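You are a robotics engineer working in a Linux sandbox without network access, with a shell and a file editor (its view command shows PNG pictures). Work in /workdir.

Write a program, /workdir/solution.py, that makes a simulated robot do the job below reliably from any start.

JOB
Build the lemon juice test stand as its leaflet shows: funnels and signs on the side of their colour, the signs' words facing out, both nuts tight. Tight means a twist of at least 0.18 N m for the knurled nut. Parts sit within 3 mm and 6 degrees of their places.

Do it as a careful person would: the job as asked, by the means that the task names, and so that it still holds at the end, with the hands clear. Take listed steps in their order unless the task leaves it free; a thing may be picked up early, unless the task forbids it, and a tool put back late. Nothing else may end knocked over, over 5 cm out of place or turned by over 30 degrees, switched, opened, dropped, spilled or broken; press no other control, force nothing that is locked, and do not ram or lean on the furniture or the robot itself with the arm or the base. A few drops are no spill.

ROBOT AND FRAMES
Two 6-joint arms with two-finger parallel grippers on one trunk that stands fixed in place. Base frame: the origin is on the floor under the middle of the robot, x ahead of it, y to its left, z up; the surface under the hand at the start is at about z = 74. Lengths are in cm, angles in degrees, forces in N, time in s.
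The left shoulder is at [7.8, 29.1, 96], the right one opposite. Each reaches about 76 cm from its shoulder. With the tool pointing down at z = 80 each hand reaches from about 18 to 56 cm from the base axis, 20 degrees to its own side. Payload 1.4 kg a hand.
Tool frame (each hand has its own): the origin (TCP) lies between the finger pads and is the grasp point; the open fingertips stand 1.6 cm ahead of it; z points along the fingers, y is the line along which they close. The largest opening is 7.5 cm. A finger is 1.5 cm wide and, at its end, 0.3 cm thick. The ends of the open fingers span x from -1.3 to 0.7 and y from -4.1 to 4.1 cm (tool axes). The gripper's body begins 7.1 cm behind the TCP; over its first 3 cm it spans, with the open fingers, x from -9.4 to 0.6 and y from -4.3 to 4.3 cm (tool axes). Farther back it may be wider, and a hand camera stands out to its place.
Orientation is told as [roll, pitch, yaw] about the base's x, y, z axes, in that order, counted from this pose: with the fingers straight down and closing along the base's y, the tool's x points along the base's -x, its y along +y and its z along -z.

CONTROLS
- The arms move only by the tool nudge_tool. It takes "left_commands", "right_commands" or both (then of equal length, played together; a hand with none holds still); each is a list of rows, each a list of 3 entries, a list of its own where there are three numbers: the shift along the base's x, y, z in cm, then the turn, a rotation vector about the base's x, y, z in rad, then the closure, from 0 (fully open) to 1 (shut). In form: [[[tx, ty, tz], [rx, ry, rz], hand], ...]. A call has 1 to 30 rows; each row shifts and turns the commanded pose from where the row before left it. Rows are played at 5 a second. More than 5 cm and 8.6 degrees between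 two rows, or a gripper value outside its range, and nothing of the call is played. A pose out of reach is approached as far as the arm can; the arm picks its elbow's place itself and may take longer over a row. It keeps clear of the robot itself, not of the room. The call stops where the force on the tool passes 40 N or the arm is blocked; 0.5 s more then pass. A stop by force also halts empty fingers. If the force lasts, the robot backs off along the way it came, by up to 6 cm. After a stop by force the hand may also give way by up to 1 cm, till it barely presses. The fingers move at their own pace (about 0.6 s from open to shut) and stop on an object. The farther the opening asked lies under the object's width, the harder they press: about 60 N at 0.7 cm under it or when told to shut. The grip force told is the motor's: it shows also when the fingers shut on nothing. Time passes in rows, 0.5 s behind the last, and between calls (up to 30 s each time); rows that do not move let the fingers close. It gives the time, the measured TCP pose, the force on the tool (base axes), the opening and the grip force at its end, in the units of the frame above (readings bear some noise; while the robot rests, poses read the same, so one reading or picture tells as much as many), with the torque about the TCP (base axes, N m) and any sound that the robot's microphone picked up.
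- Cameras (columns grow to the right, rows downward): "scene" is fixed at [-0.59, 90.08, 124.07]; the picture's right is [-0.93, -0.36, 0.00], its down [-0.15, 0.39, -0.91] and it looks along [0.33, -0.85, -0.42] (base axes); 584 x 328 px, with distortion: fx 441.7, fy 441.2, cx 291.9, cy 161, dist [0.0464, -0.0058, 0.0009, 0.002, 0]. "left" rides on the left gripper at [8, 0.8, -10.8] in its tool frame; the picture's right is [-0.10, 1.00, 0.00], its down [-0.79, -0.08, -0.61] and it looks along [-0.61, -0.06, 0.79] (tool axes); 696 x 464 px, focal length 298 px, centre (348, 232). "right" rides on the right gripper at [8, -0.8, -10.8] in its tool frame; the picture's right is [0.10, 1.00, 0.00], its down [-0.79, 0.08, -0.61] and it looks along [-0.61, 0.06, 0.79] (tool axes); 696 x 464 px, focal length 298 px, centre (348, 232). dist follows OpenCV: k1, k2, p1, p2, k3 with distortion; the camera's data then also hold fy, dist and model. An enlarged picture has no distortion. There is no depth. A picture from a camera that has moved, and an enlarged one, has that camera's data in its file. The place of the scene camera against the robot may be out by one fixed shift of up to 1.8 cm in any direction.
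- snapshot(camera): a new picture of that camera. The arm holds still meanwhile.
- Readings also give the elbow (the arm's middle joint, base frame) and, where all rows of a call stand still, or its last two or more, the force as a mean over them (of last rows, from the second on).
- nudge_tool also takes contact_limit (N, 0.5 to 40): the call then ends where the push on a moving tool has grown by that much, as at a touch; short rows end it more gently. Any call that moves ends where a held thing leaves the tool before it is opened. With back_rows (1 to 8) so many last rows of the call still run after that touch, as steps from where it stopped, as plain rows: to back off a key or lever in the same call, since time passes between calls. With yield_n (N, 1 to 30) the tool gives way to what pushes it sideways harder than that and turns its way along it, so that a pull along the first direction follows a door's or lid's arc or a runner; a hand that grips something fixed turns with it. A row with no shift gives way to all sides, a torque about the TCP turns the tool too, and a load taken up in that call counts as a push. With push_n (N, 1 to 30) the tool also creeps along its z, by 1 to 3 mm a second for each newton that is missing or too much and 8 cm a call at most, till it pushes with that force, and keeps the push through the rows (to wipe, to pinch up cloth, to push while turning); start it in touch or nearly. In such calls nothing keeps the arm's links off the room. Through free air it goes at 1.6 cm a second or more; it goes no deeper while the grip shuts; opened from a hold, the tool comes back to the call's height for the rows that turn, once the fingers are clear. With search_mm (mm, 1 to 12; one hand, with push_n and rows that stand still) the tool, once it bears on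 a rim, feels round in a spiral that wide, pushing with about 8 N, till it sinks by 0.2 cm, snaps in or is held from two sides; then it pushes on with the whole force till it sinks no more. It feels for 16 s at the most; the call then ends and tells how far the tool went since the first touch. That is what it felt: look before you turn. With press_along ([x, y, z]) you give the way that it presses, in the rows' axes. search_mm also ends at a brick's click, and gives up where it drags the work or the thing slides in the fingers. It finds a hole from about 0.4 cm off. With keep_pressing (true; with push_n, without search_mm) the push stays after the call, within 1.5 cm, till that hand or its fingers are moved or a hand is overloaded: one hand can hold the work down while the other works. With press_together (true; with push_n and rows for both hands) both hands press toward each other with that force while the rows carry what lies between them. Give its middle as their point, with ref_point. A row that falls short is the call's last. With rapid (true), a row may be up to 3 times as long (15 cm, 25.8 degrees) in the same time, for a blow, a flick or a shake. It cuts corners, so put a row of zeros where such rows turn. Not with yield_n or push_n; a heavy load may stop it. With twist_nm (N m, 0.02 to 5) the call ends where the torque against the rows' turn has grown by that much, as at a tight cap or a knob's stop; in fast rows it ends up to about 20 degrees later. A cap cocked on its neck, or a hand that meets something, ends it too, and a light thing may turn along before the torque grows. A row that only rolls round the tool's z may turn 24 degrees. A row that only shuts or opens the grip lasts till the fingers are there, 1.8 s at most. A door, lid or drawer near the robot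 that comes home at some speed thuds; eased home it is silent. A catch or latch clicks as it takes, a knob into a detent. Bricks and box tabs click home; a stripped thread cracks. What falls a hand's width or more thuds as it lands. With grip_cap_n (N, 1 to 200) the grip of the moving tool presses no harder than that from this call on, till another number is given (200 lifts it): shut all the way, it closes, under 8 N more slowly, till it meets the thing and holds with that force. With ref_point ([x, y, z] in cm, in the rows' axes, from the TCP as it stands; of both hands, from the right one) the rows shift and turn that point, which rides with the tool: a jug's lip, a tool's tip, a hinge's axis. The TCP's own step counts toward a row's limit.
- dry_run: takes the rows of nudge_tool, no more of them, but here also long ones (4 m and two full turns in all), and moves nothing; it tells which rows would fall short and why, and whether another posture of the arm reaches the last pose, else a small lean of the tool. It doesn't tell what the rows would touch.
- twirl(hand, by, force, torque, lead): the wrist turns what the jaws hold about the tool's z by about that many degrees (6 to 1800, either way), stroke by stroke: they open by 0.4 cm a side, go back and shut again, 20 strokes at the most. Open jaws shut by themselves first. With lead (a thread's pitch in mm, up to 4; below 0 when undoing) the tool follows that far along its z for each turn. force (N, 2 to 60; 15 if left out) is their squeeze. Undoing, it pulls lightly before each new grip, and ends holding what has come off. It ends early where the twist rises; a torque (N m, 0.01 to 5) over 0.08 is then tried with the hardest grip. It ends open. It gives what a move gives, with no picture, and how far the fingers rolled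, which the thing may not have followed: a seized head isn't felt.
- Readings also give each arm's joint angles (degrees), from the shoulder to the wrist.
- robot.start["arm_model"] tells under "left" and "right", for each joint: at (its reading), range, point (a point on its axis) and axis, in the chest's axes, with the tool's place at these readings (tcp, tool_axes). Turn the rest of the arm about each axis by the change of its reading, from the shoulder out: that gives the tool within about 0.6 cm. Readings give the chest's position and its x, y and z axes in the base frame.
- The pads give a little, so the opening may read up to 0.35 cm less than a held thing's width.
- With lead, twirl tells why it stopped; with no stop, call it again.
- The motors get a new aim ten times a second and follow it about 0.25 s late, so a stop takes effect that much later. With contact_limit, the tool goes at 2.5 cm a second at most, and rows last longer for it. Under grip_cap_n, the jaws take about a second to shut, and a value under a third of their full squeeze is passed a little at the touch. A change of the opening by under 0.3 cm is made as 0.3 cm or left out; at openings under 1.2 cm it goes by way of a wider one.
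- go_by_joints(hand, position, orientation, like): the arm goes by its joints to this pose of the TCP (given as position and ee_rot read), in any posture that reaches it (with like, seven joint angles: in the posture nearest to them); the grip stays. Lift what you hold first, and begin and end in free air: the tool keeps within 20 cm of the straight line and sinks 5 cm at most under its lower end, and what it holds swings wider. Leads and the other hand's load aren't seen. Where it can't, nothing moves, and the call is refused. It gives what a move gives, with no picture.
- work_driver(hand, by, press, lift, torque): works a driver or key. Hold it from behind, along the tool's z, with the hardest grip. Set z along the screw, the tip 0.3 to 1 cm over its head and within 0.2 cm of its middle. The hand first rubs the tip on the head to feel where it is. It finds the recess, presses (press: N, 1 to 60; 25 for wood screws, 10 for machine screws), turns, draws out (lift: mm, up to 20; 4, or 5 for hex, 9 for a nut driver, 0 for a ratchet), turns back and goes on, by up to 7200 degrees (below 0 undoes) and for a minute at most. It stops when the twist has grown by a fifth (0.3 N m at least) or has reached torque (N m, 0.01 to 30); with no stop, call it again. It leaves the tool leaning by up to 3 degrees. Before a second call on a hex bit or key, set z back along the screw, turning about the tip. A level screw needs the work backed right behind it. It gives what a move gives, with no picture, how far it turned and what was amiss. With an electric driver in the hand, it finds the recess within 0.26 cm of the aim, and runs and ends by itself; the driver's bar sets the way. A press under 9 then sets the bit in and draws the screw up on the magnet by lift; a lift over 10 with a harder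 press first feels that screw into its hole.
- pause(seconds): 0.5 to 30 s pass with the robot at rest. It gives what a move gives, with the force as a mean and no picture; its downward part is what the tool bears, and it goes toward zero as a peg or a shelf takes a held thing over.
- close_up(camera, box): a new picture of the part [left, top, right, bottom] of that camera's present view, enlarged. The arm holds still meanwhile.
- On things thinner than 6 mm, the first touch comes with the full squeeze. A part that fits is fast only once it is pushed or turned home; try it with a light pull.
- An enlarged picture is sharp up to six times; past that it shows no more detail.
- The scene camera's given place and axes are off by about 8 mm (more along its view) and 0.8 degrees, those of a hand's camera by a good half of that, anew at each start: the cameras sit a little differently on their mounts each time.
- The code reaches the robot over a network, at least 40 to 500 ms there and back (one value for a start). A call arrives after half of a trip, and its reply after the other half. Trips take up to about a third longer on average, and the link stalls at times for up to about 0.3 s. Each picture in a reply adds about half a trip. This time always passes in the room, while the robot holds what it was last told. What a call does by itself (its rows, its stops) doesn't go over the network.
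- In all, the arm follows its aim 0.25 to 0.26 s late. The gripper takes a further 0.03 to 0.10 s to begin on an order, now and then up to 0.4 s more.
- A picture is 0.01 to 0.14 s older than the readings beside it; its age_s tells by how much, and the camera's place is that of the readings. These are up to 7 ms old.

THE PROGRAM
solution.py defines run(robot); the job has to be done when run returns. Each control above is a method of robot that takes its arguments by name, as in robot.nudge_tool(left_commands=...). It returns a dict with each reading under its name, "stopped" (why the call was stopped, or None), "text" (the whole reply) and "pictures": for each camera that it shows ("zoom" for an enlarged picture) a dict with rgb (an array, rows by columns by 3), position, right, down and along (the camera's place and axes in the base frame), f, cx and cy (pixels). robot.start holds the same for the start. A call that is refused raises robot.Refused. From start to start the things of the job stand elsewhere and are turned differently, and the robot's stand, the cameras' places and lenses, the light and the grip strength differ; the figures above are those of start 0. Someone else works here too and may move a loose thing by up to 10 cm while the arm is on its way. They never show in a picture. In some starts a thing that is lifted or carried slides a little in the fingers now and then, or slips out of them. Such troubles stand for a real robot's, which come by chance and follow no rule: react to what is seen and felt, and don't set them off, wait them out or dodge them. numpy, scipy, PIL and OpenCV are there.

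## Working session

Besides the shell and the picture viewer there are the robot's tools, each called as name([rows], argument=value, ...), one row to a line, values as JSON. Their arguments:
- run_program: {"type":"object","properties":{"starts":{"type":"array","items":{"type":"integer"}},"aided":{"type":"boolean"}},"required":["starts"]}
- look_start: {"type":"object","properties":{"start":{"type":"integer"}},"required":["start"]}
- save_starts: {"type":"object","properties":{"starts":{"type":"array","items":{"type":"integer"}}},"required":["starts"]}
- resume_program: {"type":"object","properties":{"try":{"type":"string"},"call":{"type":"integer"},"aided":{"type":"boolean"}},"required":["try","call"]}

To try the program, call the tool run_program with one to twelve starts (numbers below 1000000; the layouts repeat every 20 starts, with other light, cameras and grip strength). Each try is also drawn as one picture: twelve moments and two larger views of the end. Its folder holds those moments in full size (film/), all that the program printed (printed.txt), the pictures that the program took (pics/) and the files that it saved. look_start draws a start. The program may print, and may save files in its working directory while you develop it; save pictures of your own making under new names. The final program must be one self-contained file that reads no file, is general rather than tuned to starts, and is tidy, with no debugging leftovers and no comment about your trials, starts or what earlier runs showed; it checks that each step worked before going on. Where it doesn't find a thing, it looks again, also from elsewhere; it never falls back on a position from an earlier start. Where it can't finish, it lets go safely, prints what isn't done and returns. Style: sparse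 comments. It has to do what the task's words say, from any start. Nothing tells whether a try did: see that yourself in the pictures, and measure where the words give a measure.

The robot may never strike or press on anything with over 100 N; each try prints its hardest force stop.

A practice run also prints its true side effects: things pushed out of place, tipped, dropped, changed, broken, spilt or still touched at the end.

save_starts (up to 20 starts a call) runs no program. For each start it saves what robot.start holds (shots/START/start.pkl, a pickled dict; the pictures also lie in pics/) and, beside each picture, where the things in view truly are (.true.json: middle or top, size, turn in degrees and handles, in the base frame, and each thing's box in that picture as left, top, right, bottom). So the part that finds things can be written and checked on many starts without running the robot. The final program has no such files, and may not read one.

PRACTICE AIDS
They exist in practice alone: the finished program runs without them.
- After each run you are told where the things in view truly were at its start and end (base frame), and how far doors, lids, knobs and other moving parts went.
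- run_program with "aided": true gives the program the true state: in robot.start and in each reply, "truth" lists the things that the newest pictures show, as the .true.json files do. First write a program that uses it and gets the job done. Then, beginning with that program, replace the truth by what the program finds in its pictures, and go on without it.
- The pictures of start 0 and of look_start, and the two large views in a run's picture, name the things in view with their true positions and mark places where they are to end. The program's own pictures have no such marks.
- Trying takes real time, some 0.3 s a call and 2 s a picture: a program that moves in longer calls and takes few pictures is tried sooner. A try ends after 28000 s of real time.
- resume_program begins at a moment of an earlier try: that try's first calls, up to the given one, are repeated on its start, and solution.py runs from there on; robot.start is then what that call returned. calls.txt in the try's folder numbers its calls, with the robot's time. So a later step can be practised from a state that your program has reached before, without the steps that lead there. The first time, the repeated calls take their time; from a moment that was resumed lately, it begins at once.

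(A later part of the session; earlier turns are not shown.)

```bash
cd /workdir && ls -la src dev && wc -l src/*.py
```

```text
dev:
total 92
drwxr-xr-x 2 agent agent 4096 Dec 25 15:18 .
drwxr-xr-x 9 agent agent 4096 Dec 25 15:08 ..
-rw-r--r-- 1 agent agent 3603 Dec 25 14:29 an.py
-rw-r--r-- 1 agent agent 6190 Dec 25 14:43 base.py
-rw-r--r-- 1 agent agent  982 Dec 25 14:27 e1.py
-rw-r--r-- 1 agent agent 1217 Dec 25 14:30 e2.py
-rw-r--r-- 1 agent agent  577 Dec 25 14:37 e3.py
-rw-r--r-- 1 agent agent 1225 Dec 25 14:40 e4.py
-rw-r--r-- 1 agent agent 2151 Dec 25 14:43 e5.py
-rw-r--r-- 1 agent agent 1537 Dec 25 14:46 e6.py
-rw-r--r-- 1 agent agent 2265 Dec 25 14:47 e7.py
-rw-r--r-- 1 agent agent  550 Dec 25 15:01 e8.py
-rw-r--r-- 1 agent agent 1150 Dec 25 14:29 g1.py
-rw-r--r-- 1 agent agent 1818 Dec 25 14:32 g2.py
-rw-r--r-- 1 agent agent 2396 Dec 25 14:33 g3.py
-rw-r--r-- 1 agent agent  953 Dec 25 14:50 g4.py
-rw-r--r-- 1 agent agent 2644 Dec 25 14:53 g5.py
-rw-r--r-- 1 agent agent 2462 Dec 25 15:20 lab.py
-rw-r--r-- 1 agent agent 1010 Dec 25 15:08 rec.py
-rw-r--r-- 1 agent agent 1065 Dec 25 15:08 t1.py
-rw-r--r-- 1 agent agent  468 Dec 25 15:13 t2.py
-rw-r--r-- 1 agent agent 1634 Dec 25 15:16 t3.py

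src:
total 68
drwxr-xr-x 2 agent agent 4096 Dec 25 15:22 .
drwxr-xr-x 9 agent agent 4096 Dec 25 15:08 ..
-rw-r--r-- 1 agent agent 3921 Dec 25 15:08 a_geom.py
-rw-r--r-- 1 agent agent 8571 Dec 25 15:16 b_arm.py
-rw-r--r-- 1 agent agent 7994 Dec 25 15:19 c_shapes.py
-rw-r--r-- 1 agent agent 7768 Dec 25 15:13 d_vision.py
-rw-r--r-- 1 agent agent 6787 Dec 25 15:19 e_room.py
-rw-r--r-- 1 agent agent 5123 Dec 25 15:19 f_calib.py
-rw-r--r-- 1 agent agent 8696 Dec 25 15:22 g_find.py
  133 src/a_geom.py
  194 src/b_arm.py
  167 src/c_shapes.py
  165 src/d_vision.py
  133 src/e_room.py
  103 src/f_calib.py
  177 src/g_find.py
 1072 total
```

```bash
cd /workdir && cat src/a_geom.py src/b_arm.py
```

```text
"""Builds the lemon juice test stand with two soft arms and their hand cameras.

Lengths are in cm and angles in degrees; poses are 4x4 matrices in the base frame.
"""
import itertools

import cv2
import numpy as np
from scipy import ndimage
from scipy.optimize import least_squares
from scipy.spatial import ConvexHull
from scipy.spatial.transform import Rotation

TABLE = 74.0
X, Y, Z = 0, 1, 2


class Trouble(Exception):
    """A step did not work out."""


# ---------------------------------------------------------------- geometry

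def turn(axis, angle):
    a = np.radians(np.asarray(angle, float))
    T = np.tile(np.eye(4), a.shape + (1, 1))
    i, j = (axis + 1) % 3, (axis + 2) % 3
    T[..., i, i] = T[..., j, j] = np.cos(a)
    T[..., j, i], T[..., i, j] = np.sin(a), -np.sin(a)
    return T


def shift(x=0.0, y=0.0, z=0.0):
    p = np.stack(np.broadcast_arrays(x, y, z), -1)
    T = np.tile(np.eye(4), p.shape[:-1] + (1, 1))
    T[..., :3, 3] = p
    return T


def standing(x, y, z=TABLE, yaw=0.0):
    return shift(x, y, z) @ turn(Z, yaw)


def inv(T):
    return np.linalg.inv(T)


def apply(T, points):
    return np.asarray(points, float) @ np.swapaxes(T[..., :3, :3], -1, -2) + (
        T[:3, 3] if T.ndim == 2 else T[..., None, :3, 3])


def moved(T, step):
    """T shifted by step[:3] and turned about its own origin by step[3:], in base axes."""
    step = np.asarray(step, float)
    out = np.tile(T, step.shape[:-1] + (1, 1))
    out[..., :3, :3] = Rotation.from_rotvec(np.radians(step[..., 3:])).as_matrix() @ T[:3, :3]
    out[..., :3, 3] += step[..., :3]
    return out


def step_to(A, B):
    spin = Rotation.from_matrix(B[..., :3, :3] @ np.swapaxes(A[..., :3, :3], -1, -2))
    return np.concatenate([B[..., :3, 3] - A[..., :3, 3], np.degrees(spin.as_rotvec())], -1)


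def norm(v):
    return np.linalg.norm(v, axis=-1)


def wrap(angle, period=360.0):
    return (angle + period / 2) % period - period / 2


def yaw_of(T):
    return np.degrees(np.arctan2(T[..., 1, 0], T[..., 0, 0]))


def lean_of(T):
    return np.degrees(np.arccos(np.clip(T[..., 2, 2], -1, 1)))


def upright(T):
    return standing(*T[:3, 3], yaw_of(T))


def pointing(heading, tilt):
    """Tool pointing down, its tip swung forward by tilt along the heading."""
    return turn(Z, heading) @ turn(Y, 180 - np.asarray(tilt, float))


def ring(r, z, n=16, x=0.0, y=0.0):
    a = np.linspace(0, 2 * np.pi, n, endpoint=False)
    return np.stack([x + r * np.cos(a), y + r * np.sin(a), np.full(n, float(z))], 1)


class Solid:
    """A convex body, for hiding things from a camera and for keeping clear of."""

    def __init__(self, corners):
        self.corners = np.asarray(corners, float)
        hull = ConvexHull(self.corners)
        self.planes = np.unique(hull.equations.round(4), axis=0)
        self.middle = self.corners.mean(0)
        self.radius = norm(self.corners - self.middle).max()

    def distance(self, points):
        return (points @ self.planes[:, :3].T + self.planes[:, 3]).max(-1)

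    def hides(self, eye, points, slack):
        at_eye = self.planes[:, :3] @ eye + self.planes[:, 3] - slack
        rate = (points - eye) @ self.planes[:, :3].T
        t = -at_eye / np.where(np.abs(rate) < 1e-9, 1e-9, rate)
        enter = np.where(rate < 0, t, 0).max(-1)
        leave = np.where(rate >= 0, t, 1).min(-1)
        return enter < np.minimum(leave, 1)

    def skin(self, spacing):
        low, high = self.corners.min(0), self.corners.max(0)
        axes = [np.linspace(a, b, int((b - a) / spacing) + 2) for a, b in zip(low, high)]
        grid = np.stack(np.meshgrid(*axes), -1).reshape(-1, 3)
        d = self.distance(grid)
        return np.concatenate([grid[(d < 1e-3) & (d > -0.6 * spacing)], self.corners])


def block(xs, ys, zs):
    return Solid(list(itertools.product(xs, ys, zs)))


def drum(*profile):
    return Solid(np.concatenate([ring(r, z) for r, z in profile]))


# ---------------------------------------------------------------- the arms

JOINT_LOW = np.array([-140, -85, 5, -87, -87, -117.0])
JOINT_HIGH = np.array([140, 115, 172, 87, 87, 117.0])
UPPER_ARM, FOREARM, FOREARM_BEND = 26.4, np.hypot(6, 24.5), np.degrees(np.arctan2(6, 24.5))
WRIST_TO_TCP = shift(4.4, 0, 16.63)
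FULL_OPENING = 7.5
FRICTION = np.array([0.35, 1.25, 0.9, 1.05, 1.0, 0.9])
BACKLASH = np.array([0.45, 0.06, 0.06, 0.06, 0.06, 0.06])


def chain(side, q):
    """Frames of the elbow, the pitch joint, the wrist and the tool."""
    q = np.moveaxis(np.asarray(q, float), -1, 0)
    elbow = shift(6, 30 * side, 96) @ turn(Z, q[0]) @ shift(2) @ turn(Y, q[1]) @ shift(z=UPPER_ARM)
    pitch = elbow @ turn(Y, q[2]) @ shift(-6, 0, 24.5)
    wrist = pitch @ turn(Y, q[3]) @ shift(z=7.4) @ turn(X, q[4])
    return elbow, pitch, wrist, wrist @ turn(Z, q[5]) @ WRIST_TO_TCP


def forward(side, q):
    return chain(side, q)[-1]


def inverse(side, T):
    """Joint angles for a tool pose; NaN where it is out of reach."""
    w = (T @ inv(WRIST_TO_TCP))[..., :3, 3] - [6, 30 * side, 96]
    swing = np.degrees(np.arctan2(w[..., 1], w[..., 0]))
    M = turn(Z, -swing) @ T
    pitch = np.degrees(np.arctan2(M[..., 0, 2], M[..., 2, 2])) % 360
    lean = np.degrees(np.arcsin(np.clip(-M[..., 1, 2], -1, 1)))
    roll = yaw_of(turn(X, -lean) @ turn(Y, -pitch) @ M)
    x = np.hypot(w[..., 0], w[..., 1]) - 2 - 7.4 * np.sin(np.radians(pitch))
    z = w[..., 2] - 7.4 * np.cos(np.radians(pitch))
    c = (x * x + z * z - UPPER_ARM ** 2 - FOREARM ** 2) / (2 * UPPER_ARM * FOREARM)
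    e = np.arccos(np.where(np.abs(c) <= 1, c, np.nan))
    shoulder = np.degrees(np.arctan2(x, z) - np.arctan2(FOREARM * np.sin(e), UPPER_ARM + FOREARM * np.cos(e)))
    elbow = np.degrees(e) + FOREARM_BEND
    return np.stack([swing, shoulder, elbow, pitch - shoulder - elbow, lean, roll], -1)


def jacobian(side, q):
    return step_to(forward(side, q), forward(side, q + 0.01 * np.eye(6))).T / 0.01


def leeway(q):
    """Degrees left to the nearest joint limit, or to the stretched elbow."""
    room = np.minimum(q - JOINT_LOW, JOINT_HIGH - q).min(-1)
    return np.nan_to_num(np.minimum(room, (q[..., 2] - FOREARM_BEND - 6) / 2), nan=-99.0)


def eased(n):
    t = np.arange(1, n + 1) / n
    return t * t * (3 - 2 * t)


class Arm:
    """One arm: its readings, its calibration and moves that allow for the joints' friction."""

    def __init__(self, robot, name):
        self.robot, self.name = robot, name
        self.side = s = 1 if name == "left" else -1
        self.mount = shift(8.0, 0.77 * s, -10.77)
        axes = [[-0.0972 * s, 0.9953, -0.001], [-0.7866, -0.077 * s, -0.6126], [-0.6098, -0.0596 * s, 0.7903]]
        self.mount[:3, :3] = Rotation.from_matrix(np.transpose(axes)).as_matrix()
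        self.errors = np.zeros(15)
        self.sag = np.zeros(6)
        self.friction = FRICTION.copy()
        self.load = None
        self.read(robot.start)
        self.command = self.q.copy()
        self.opening = FULL_OPENING

    def read(self, reply):
        """Joint angles, sharpened by the finer reading of the tool's place."""
        j, s = reply[self.name + "_joint angles"], -self.side
        q = np.array([s * j[0], j[1], j[3], j[4], s * (j[5] - 90), s * j[6]])
        T = shift(*reply[self.name + "_position"])
        T[:3, :3] = Rotation.from_euler("xyz", reply[self.name + "_ee_rot"], degrees=True).as_matrix()
        weight = 1 / np.array([0.012] * 3 + [0.04] * 3)
        A = np.vstack([jacobian(self.side, q) * weight[:, None], np.eye(6) / 0.035])
        b = np.r_[step_to(forward(self.side, q), T @ turn(Y, 180)) * weight, np.zeros(6)]
        self.q = q + np.linalg.lstsq(A, b, rcond=None)[0]
        self.width = reply[self.name + "_grip_width"]

    def tool_at(self, q, errors=None):
        """errors: six joint offsets, the shift of the arm's foot, six for the camera's mount."""
        errors = self.errors if errors is None else errors
        return shift(*errors[6:9]) @ forward(self.side, q + errors[:6])

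    def camera_mount(self, errors=None):
        return moved(self.mount, (self.errors if errors is None else errors)[9:])

    def joints(self, T):
        return inverse(self.side, shift(*-self.errors[6:9]) @ T) - self.errors[:6]

    @property
    def posture(self):
        return self.q - BACKLASH * np.clip(self.command - self.sag - self.q, -FRICTION, FRICTION)

    @property
    def tool(self):
        return self.tool_at(self.posture)

    def rows(self, commands):
        commands = np.vstack([self.command, commands])
        commands[1:] = np.clip(commands[1:], JOINT_LOW, JOINT_HIGH)
        commands[1:, 2] = np.maximum(commands[1:, 2], FOREARM_BEND + 2)
        T = forward(self.side, commands)
        self.command = commands[-1]
        closure = float(np.clip(1 - self.opening / FULL_OPENING, 0, 1))
        return [[d[:3].tolist(), np.radians(d[3:]).tolist(), closure] for d in step_to(T[:-1], T[1:])]

    def send(self, commands, **options):
        return send({self: commands}, **options)

    def with_lead(self, path):
        """Commands that run ahead of each joint by as much as its friction holds it back."""
        commands, last, way = [], self.q.copy(), np.zeros(6)
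        lead = self.command - self.q
        for q in path:
            going = np.abs(q - last) > 0.12
            way = np.where(going, np.sign(q - last), way)
            last = np.where(going, q, last)
            lead = lead + np.clip(self.sag + way * self.friction - lead, -1.6, 1.6)
            commands.append(q + lead)
        self.way = way
        return np.array(commands)

    def learn(self, travelled):
        clear = np.abs(travelled) > 0.6
        miss = np.clip(self.command - self.q - self.way * self.friction - self.sag, -1.5, 1.5) * clear
        self.sag += 0.5 * miss
        self.friction = np.clip(self.friction + 0.2 * miss * self.way, 0.6 * FRICTION, 1.5 * FRICTION)

    def timed(self, corners, speed):
        """Rows along a joint path, easing in and out; speed is the top step in cm a row."""
        corners = np.vstack([self.q, corners])
        fine = np.concatenate([np.linspace(a, b, 6)[1:] for a, b in zip(corners[:-1], corners[1:])])
        fine = np.vstack([self.q, fine])
        T = forward(self.side, fine)
        d = step_to(T[:-1], T[1:])
        length = np.maximum.reduce([norm(d[:, :3]), 0.65 * norm(d[:, 3:]), 0.5 * np.abs(np.diff(fine, axis=0)).max(1)])
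        s = np.r_[0, np.cumsum(length + 1e-6)]
        count = int(1.5 * s[-1] / speed) + 3
        calls = -(-count // 30)
        t = np.concatenate([(k + eased(count if calls == 1 else 30)) / calls for k in range(calls)]) * s[-1]
        return np.stack([np.interp(t, s, fine[:, j]) for j in range(6)], 1)

    def follow(self, corners, speed=3.2, free=True, **options):
        path = self.timed(corners, speed)
        before = path[max(0, len(path) - 5)] if len(path) > 5 else self.q.copy()
        reply = self.send(self.with_lead(path), **options)
        if free and not reply["stopped"]:
            self.learn(path[-1] - before)
        return reply

    def straight(self, A, B):
        d = step_to(A, B)
        n = int(max(norm(d[:3]), 0.3 * norm(d[3:])) / 1.0) + 1
        return self.joints(moved(A, np.linspace(0, 1, n + 1)[1:, None] * d))

    def line(self, T, speed=1.2, **options):
        path = self.straight(self.tool_at(self.q), T)
        if not np.isfinite(path).all():
            raise Trouble("a pose is out of reach")
        return self.follow(path, speed, **options)

    def relax(self, rows=1):
        return self.send(np.tile(self.q + self.sag, (rows, 1)))

    def grip(self, opening, force=None):
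        self.opening = opening
        options = {} if force is None else {"grip_cap_n": force}
        return self.send(np.tile(self.q + self.sag, (2, 1)), **options)


def send(commands, **options):
    """Plays joint commands on one arm or both; a stop leaves each arm commanded where it stands."""
    count = max(len(c) for c in commands.values())
    padded = {arm: np.vstack([c, np.tile(c[-1], (count - len(c), 1))]) for arm, c in commands.items()}
    robot = next(iter(commands)).robot
    for start in range(0, count, 30):
        rows = {arm.name + "_commands": arm.rows(c[start:start + 30]) for arm, c in padded.items()}
        reply = robot.nudge_tool(**rows, **options)
        for arm in commands:
            arm.read(reply)
            if reply["stopped"]:
                arm.command = arm.q.copy()
        if reply["stopped"]:
            break
    return reply
```

```bash
cd /workdir && cat src/c_shapes.py src/d_vision.py
```

```text
# ---------------------------------------------------------------- shapes of the parts and of the hand

def edge(a, b, n, inset=0.1):
    """Edge samples: rows of a point and the direction of the edge there."""
    a, b = np.array(a, float), np.array(b, float)
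    points = a + np.linspace(inset, 1 - inset, n)[:, None] * (b - a)
    return np.hstack([points, np.tile((b - a) / norm(b - a), (n, 1))])


def frame(hx, hy, z, counts, x=0.0, y=0.0):
    c = [(x - hx, y - hy, z), (x + hx, y - hy, z), (x + hx, y + hy, z), (x - hx, y + hy, z)]
    return np.vstack([edge(c[i], c[(i + 1) % 4], counts[i % 2]) for i in range(4)])


def uprights(hx, hy, z0, z1, n, x=0.0, y=0.0):
    return np.vstack([edge((x + i * hx, y + j * hy, z0), (x + i * hx, y + j * hy, z1), n)
                      for i in (-1, 1) for j in (-1, 1)])


def circle(r, z, n, x=0.0, y=0.0):
    return np.hstack([ring(r, z, n, x, y), ring(1, 0, n)[:, [1, 0, 2]] * [-1, 1, 0]])


def grid(xs, ys, zs):
    return np.array(list(itertools.product(xs, ys, zs)), float)


class Shape:
    """A part with its origin in the middle of its foot. flanks are round walls, as (r0, z0, r1, z1);
    spots are places that show its colour; it looks the same after a turn by period (0: any turn)."""

    def __init__(self, solids, edges, spots, flanks=(), period=0):
        self.solids, self.edges, self.spots = solids, np.vstack(edges), spots
        self.flanks, self.period = flanks, period
        corners = np.vstack([s.corners for s in solids])
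        self.height, self.radius = corners[:, 2].max(), norm(corners[:, :2]).max()
        self.skin = np.vstack([s.skin(1.3) for s in solids])

    def outline(self, eye):
        found = [self.edges]
        for r0, z0, r1, z1 in self.flanks:
            c = (r0 + (r1 - r0) / (z1 - z0) * (eye[2] - z0)) / max(norm(eye[:2]), 1e-6)
            if abs(c) < 0.95:
                for a in np.arctan2(eye[1], eye[0]) + np.arccos(c) * np.array([1, -1]):
                    u = np.array([np.cos(a), np.sin(a)])
                    found.append(edge([*r0 * u, z0], [*r1 * u, z1], int(2.5 * np.hypot(z1 - z0, r1 - r0)) + 1))
        return np.vstack(found)


SLAB_TOP, SLOT_X, SLOT_Y, SOCKET_X, RING_X, ROW_Y = 2.2, 10.8, -4.2, 12.5, 5.2, 1.0
POST_WOOD, POST_TOP, BRIDGE_TOP, FUNNEL_TOP, NUT_TOP = 11.8, 14.0, 1.2, 5.4, 1.6
CONE_PROFILE = [(2.2, 0), (2.25, 1.5), (2.05, 2.8), (1.45, 4.1), (0.5, 5.1)]


def make_shapes():
    both = (-1, 1)
    slab = Shape(
        [block((-14.8, 14.8), (-6, 6), (0, SLAB_TOP))],
        [frame(14.8, 6, SLAB_TOP, (36, 14))]
        + [frame(2.86, 0.26, SLAB_TOP, (9, 1), s * SLOT_X, SLOT_Y) for s in both]
        + [frame(0.945, 0.945, SLAB_TOP, (4, 4), s * SOCKET_X, ROW_Y) for s in both]
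        + [circle(r, SLAB_TOP, 28, s * RING_X, ROW_Y) for s in both for r in (2.675, 2.13)],
        grid((-13.8, -9.5, -1.5, 1.5, 9.5, 13.8), (-5.3, -2, 4.8), [SLAB_TOP]), period=360)
    bridge = Shape(
        [block((-14.2, 14.2), (-2.8, 2.8), (0, BRIDGE_TOP))],
        [frame(14.2, 2.8, z, (30, 8)) for z in (0, BRIDGE_TOP)]
        + [circle(r, BRIDGE_TOP, n, s * x, 0) for s in both for r, x, n in ((1.85, RING_X, 28), (0.37, SOCKET_X, 10))],
        grid((-13.5, -11, -8.5, -2, 0, 2, 8.5, 11, 13.5), (-2.1, 0, 2.1), [BRIDGE_TOP]), period=180)
    sign = Shape(
        [block((-2.8, 2.8), (-0.2, 0.2), (0, 4.6))],
        [frame(2.8, 0.2, 4.6, (12, 1)), uprights(2.8, 0.2, 0.1, 4.6, 10), frame(2.7, 0.1, 0, (10, 0))],
        np.vstack([grid((-2.4, -1.2, 0, 1.2, 2.4), [0], (1.5, 4.3)), grid((-2.5, 2.5), [0], (2.4, 3.4))]), period=360)
    post = Shape(
        [block((-0.9, 0.9), (-0.9, 0.9), (0, POST_WOOD)), drum((0.3, POST_WOOD), (0.3, POST_TOP))],
        [uprights(0.9, 0.9, 0.1, POST_WOOD, 16), frame(0.9, 0.9, POST_WOOD, (4, 4)), frame(0.78, 0.78, 0, (4, 4))],
        grid([0], [0], np.linspace(3.5, 11, 10)), [(0.3, POST_WOOD, 0.3, POST_TOP)], 90)
    glass = Shape(
        [drum((1.9, 0), (2.2, 7.6))],
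        [circle(2.2, 7.6, 40), circle(2.0, 7.6, 30), circle(1.9, 0, 36)],
        np.vstack([ring(1.2, z, 5) for z in (1.2, 3, 5, 6.8)]), [(1.9, 0, 2.2, 7.6)])
    nut = Shape(
        [drum((1.27, 0), (1.27, NUT_TOP))],
        [circle(1.24, NUT_TOP, 36), circle(0.345, NUT_TOP, 20), circle(1.25, 0, 36)],
        np.vstack([ring(0.8, NUT_TOP, 8), ring(0.6, 0.5, 4)]), [(1.27, 0, 1.27, NUT_TOP)])
    funnel = Shape(
        [drum((1.8, 0), (1.8, 2)), drum((1.8, 2), (4.25, 4.2), (4.25, FUNNEL_TOP)),
         block((-0.65, 0.65), (-6.15, -4.1), (4.3, FUNNEL_TOP))],
        [circle(4.25, FUNNEL_TOP, 48), circle(3.9, FUNNEL_TOP, 36), circle(4.25, 4.2, 36), circle(1.8, 0, 28),
         frame(0.65, 0.95, FUNNEL_TOP, (4, 6), 0, -5.2), frame(0.65, 0.95, 4.3, (4, 6), 0, -5.2)],
        ring(3.4, 5.0, 14), [(1.8, 0, 1.8, 2), (1.8, 2, 4.25, 4.2)], 360)
    sieve = Shape(
        [drum((3.8, 0), (4.3, 1.0), (4.3, 1.29)), block((-0.68, 0.68), (-0.68, 0.68), (1, 3.2))],
        [circle(4.3, 1.29, 56), circle(3.54, 1.29, 40), frame(0.506, 0.506, 3.2, (4, 4)),
         uprights(0.68, 0.68, 1.3, 3.0, 5)],
        np.vstack([ring(3.9, 1.29, 12), ring(1.8, 0.5, 6)]), period=90)
    cone = Shape(
        [drum(*CONE_PROFILE, (0.1, 5.4))], [circle(2.2, 0, 48)],
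        np.vstack([ring(1.6, 1, 6), ring(1.3, 3, 6), ring(0.3, 4.6, 2)]),
        [(*a, *b) for a, b in zip(CONE_PROFILE, CONE_PROFILE[1:])])
    rack = Shape(
        [block((-8.5, 8.5), (-5, 5), (0, 2.4))], [frame(8.5, 5, 2.4, (20, 12)), frame(8.5, 5, 0, (20, 12))],
        grid([0], [0], [2.4]), period=360)
    return dict(slab=slab, bridge=bridge, sign=sign, post=post, glass=glass, nut=nut,
                funnel=funnel, sieve=sieve, cone=cone, rack=rack)


SHAPES = make_shapes()


def finger_back(z):
    return -0.67 - 0.95 * (1.6 - z)


def finger_thickness(z):
    return np.interp(z, (-7.1, -6, -1, 1.6), (2.4, 2.2, 0.6, 0.25))


def finger_solid(z0, z1, s):
    return Solid([(x, s * y, z) for z in (z0, z1) for x in (finger_back(z), 0.6) for y in (0, finger_thickness(z))])


FINGERS = {s: [finger_solid(1.6, -1, s), finger_solid(-1, -7.1, s)] for s in (-1, 1)}
PALM = block((-9.4, 0.8), (-5.5, 5.5), (-13, -7))
WRIST = block((-8.4, -0.4), (-4, 4), (-24, -13))


def hand_solids(T, opening):
    return [(PALM, T), (WRIST, T)] + [(f, T @ shift(y=s * opening / 2)) for s in (-1, 1) for f in FINGERS[s]]


def finger_edges(opening):
    """The outline of both fingertips as the hand's own camera sees it."""
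    found = []
    for s in (-1, 1):
        y = s * (opening / 2 + 0.12)
        found += [edge((finger_back(1.6), y, 1.6), (finger_back(-2), y, -2), 14),
                  edge((finger_back(1.6), y, 1.6), (0.6, y, 1.6), 6, 0.2),
                  edge((0.6, y, 1.6), (0.6, y + s * 0.25, 1.6), 4, 0.35),
                  edge((0.6, y + s * 0.25, 1.6), (0.6, y + s * 0.6, -1), 12)]
    return np.vstack(found)


def hand_balls(side, opening):
    """Balls (x, y, z, radius, 1 for the fingers' ends) that fill the hand and its camera."""
    balls = []
    for z in (1.5, 0.7, -0.2, -1.2, -2.4, -3.8, -5.3):
        half = finger_thickness(z) / 2
        for x in np.linspace(0.6 - half, finger_back(z) + half, 2 if z > 1 else 3 if z > -2 else 4):
            balls += [(x, s * (opening / 2 + half), z, half, z > -2) for s in (-1, 1)]
    balls += [(x, y, z, 1.6, 0) for x in (-7.8, -5.5, -3.2, -0.9) for y in (-4.2, -1.4, 1.4, 4.2) for z in (-8.7, -11.2)]
    balls += [(-4.4, 0, z, 4, 0) for z in (-13.5, -17)]
    balls += [(8.6, 0.8 * side, -11.6, 1.8, 0)] + [(8.6 - d, 0.8 * side, -11.6 - 0.45 * d, 0.9, 0) for d in (2, 4, 6, 8)]
    return np.array(balls)


class Part:
    def __init__(self, kind, pose, colour=None):
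        self.kind, self.pose, self.colour = kind, pose, colour or kind
        self.shape = SHAPES[kind]
        self.name = f"{colour} {kind}" if colour else kind
        self.seat = None
        self.done = False

    def solids(self, pose=None):
        return [(s, self.pose if pose is None else pose) for s in self.shape.solids]


# ---------------------------------------------------------------- fitting shapes to pictures

def sample(image, uv):
    uv = np.asarray(uv, np.float32)
    flat = uv.reshape(-1, 2)
    padded = np.resize(flat, (-(-len(flat) // 1000), 1000, 2))
    out = cv2.remap(image, padded, None, cv2.INTER_LINEAR, borderMode=cv2.BORDER_REPLICATE)
    return out.reshape((-1,) + image.shape[2:])[:len(flat)].reshape(uv.shape[:-1] + image.shape[2:])


class View:
    """A picture of a hand's camera, with the place it was taken from."""

    def __init__(self, picture, arm, hands):
        self.rgb = picture["rgb"]
        self.f, self.centre = picture["f"], np.array([picture["cx"], picture["cy"]]) - 0.5
        self.arm, self.posture, self.hands = arm, arm.posture, hands
        self.set_pose(arm.tool @ arm.camera_mount())

    def set_pose(self, pose):
        self.pose, self.inverse, self.eye = pose, inv(pose), pose[:3, 3]

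    def project(self, points):
        p = apply(self.inverse, points)
        return p[..., :2] / np.maximum(p[..., 2:], 0.5) * self.f + self.centre

    def inside(self, uv, border=3):
        return ((uv > border) & (uv < np.array(self.rgb.shape[1::-1]) - 1 - border)).all(-1)

    def sees(self, points, solids, slack=-0.15):
        seen = np.ones(len(points), bool)
        for solid, T in solids:
            back = inv(T)
            seen &= ~solid.hides(apply(back, self.eye), apply(back, points), -slack)
        return seen

    def scale(self, point):
        return self.f / norm(point - self.eye)

    def smooth(self):
        return cv2.GaussianBlur(self.rgb.astype(np.float32), (0, 0), 0.7)


class Fit:
    """Finds the pose at which a shape's edges lie on the edges in some views.

    The pose may depart from the guess by spread @ z, with z of unit variance.
    """

    def __init__(self, shape, guess, spread, views, others=(), search=True, own_hand=True):
        self.shape, self.guess, self.views = shape, guess, views
        self.spread = np.diag(spread) if np.ndim(spread) == 1 else spread
        self.blockers = [list(others) + (v.hands if own_hand else []) for v in views]
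        self.z = np.zeros(6)
        self.match, self.count = 0.0, 0
        if search:
            self.search()
        self.refine()
        self.pose = self.pose_at(self.z)

    def pose_at(self, z):
        return moved(self.guess, z @ self.spread.T)

    def samples(self, T):
        """For each view, the visible edge samples in the shape's frame."""
        found = []
        for view, blockers in zip(self.views, self.blockers):
            eye = apply(inv(T), view.eye)
            E = self.shape.outline(eye)
            for solid in self.shape.solids:
                E = E[~solid.hides(eye, E[:, :3], -0.04)]
            P = apply(T, E[:, :3])
            found.append(E[view.inside(view.project(P), 5) & view.sees(P, blockers, -0.1)])
        return found

    @staticmethod
    def across(view, T, E):
        u = view.project(apply(T, E[:, :3]))
        t = view.project(apply(T, E[:, :3] + 0.01 * E[:, 3:])) - u
        t /= norm(t)[..., None] + 1e-12
        return u, t[..., ::-1] * [1, -1]

    def search(self):
        rng = np.random.default_rng(0)
        sets = [(v, E[::len(E) // 70 + 1]) for v, E in zip(self.views, self.samples(self.guess)) if len(E) > 8]
        if not sets:
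            return
        maps = [self.edge_maps(v) for v, _ in sets]
        zs = np.vstack([np.zeros(6), rng.normal(size=(2500, 6)) * 1.15])
        for blur, keep in ((2.6, 40), (1.6, 12), (0.9, 1)):
            poses, score = self.pose_at(zs), 0
            for (view, E), (zoom, layers) in zip(sets, maps):
                u, n = self.across(view, poses, E)
                layer = np.round(np.arctan2(n[..., 1], n[..., 0]) * 8 / np.pi).astype(int) % 8
                soft = cv2.GaussianBlur(cv2.dilate(layers, np.ones((3, 3)), iterations=int(blur)), (0, 0), blur)
                pixel = np.clip(np.round((u + 0.5) * zoom - 0.5), 0, np.array(soft.shape[1::-1]) - 1).astype(int)
                score = score + soft[pixel[..., 1], pixel[..., 0], layer].sum(1)
            score = score / sum(len(E) for _, E in sets) - 0.003 * (zs ** 2).sum(1)
            best = zs[np.argsort(-score)[:keep]]
            jitter = min(0.4, 0.09 * blur / np.abs(self.spread[:3]).max())
            zs = np.vstack([best, best[rng.integers(keep, size=1200)] + rng.normal(size=(1200, 6)) * jitter])
        self.z = best[0]

    def edge_maps(self, view):
        zoom = min(1.0, 10 / view.scale(self.guess[:3, 3]))
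        image = cv2.resize(view.smooth(), None, fx=zoom, fy=zoom, interpolation=cv2.INTER_AREA)
        gy, gx = np.gradient(np.log(image + 15), axis=(0, 1))
        xx, xy, yy = (gx * gx).sum(-1), (gx * gy).sum(-1), (gy * gy).sum(-1)
        strength, way = np.sqrt(xx + yy), np.arctan2(2 * xy, xx - yy)
        facing = np.maximum(np.cos(way[..., None] - np.arange(8, dtype=np.float32) * np.float32(np.pi / 4)), 0)
        return zoom, (strength ** 2 / (strength ** 2 + 0.06 ** 2))[..., None] * facing

    def nearest_edges(self, image, u, n, reach):
        s = np.arange(-reach - 1, reach + 1.01, 0.5)
        along = n[:, ::-1] * [1, -1]
        line = sum(sample(image, (u + k * along)[:, None] + s[:, None] * n[:, None]) for k in (-2, -0.7, 0.7, 2)) / 4
        step = norm(line[:, 2:] - line[:, :-2])
        contrast = step / (norm(line[:, 1:-1]) + 25)
        s, rows = s[1:-1], np.arange(len(u))
        peak = (step[:, 1:-1] >= step[:, :-2]) & (step[:, 1:-1] >= step[:, 2:])
        worth = np.sqrt(contrast[:, 1:-1]) * np.exp(-(s[1:-1] / reach) ** 2) * peak
        i = worth.argmax(1) + 1
        a, b, c = step[rows, i - 1], step[rows, i], step[rows, i + 1]
        offset = s[i] + 0.25 * np.clip((a - c) / np.minimum(a - 2 * b + c, -1e-6), -1, 1)
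        strength = contrast[rows, i] * (worth.max(1) > 0)
        return offset, strength ** 2 / (strength ** 2 + 0.02 ** 2)

    def refine(self):
        images = [v.smooth() for v in self.views]
        for width in (0.3, 0.22, 0.15, 0.1, 0.07, 0.07):
            poses = self.pose_at(self.z + np.vstack([np.zeros(6), 1e-3 * np.eye(6)]))
            rows = []
            for view, image, E in zip(self.views, images, self.samples(poses[0])):
                if len(E):
                    u, n = self.across(view, poses, E)
                    scale = view.scale(poses[0, :3, 3])
                    reach = max(width * scale, 1.5 + 8 * width)
                    offset, weight = self.nearest_edges(image, u[0], n[0], reach)
                    slope = ((u[1:] - u[0]) * n[0]).sum(-1).T / 1e-3
                    noise = np.hypot(0.5, 0.015 * scale)
                    rows.append(np.column_stack([slope / noise, offset / noise, weight, np.full(len(E), reach / noise / 4)]))
            if not rows:
                return
            rows = np.vstack(rows)
            A, b, weight, soft = rows[:, :6], rows[:, 6], rows[:, 7], rows[:, 8]
            dz = np.zeros(6)
            for _ in range(5):
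                w = 0.3 * weight / (1 + ((b - A @ dz) / soft) ** 2)
                H = A.T @ (A * w[:, None]) + np.eye(6)
                dz = np.linalg.solve(H, A.T @ (w * b) - self.z)
            self.z = self.z + dz
            self.count = len(rows)
            self.match = float(np.mean(weight * np.exp(-0.5 * ((b - A @ dz) / 1.5) ** 2)))
            self.doubt = np.sqrt(np.diag(self.spread @ np.linalg.inv(H) @ self.spread.T))


def spread_in(frame_pose, pose, sigmas):
    """A spread given along the axes of, and about the origin of, another frame."""
    R, arm = frame_pose[:3, :3], pose[:3, 3] - frame_pose[:3, 3]
    L = np.zeros((6, 6))
    L[:3, :3], L[3:, 3:] = R, R
    L[:3, 3:] = np.radians(np.cross(R.T, arm).T)
    return L * sigmas
```

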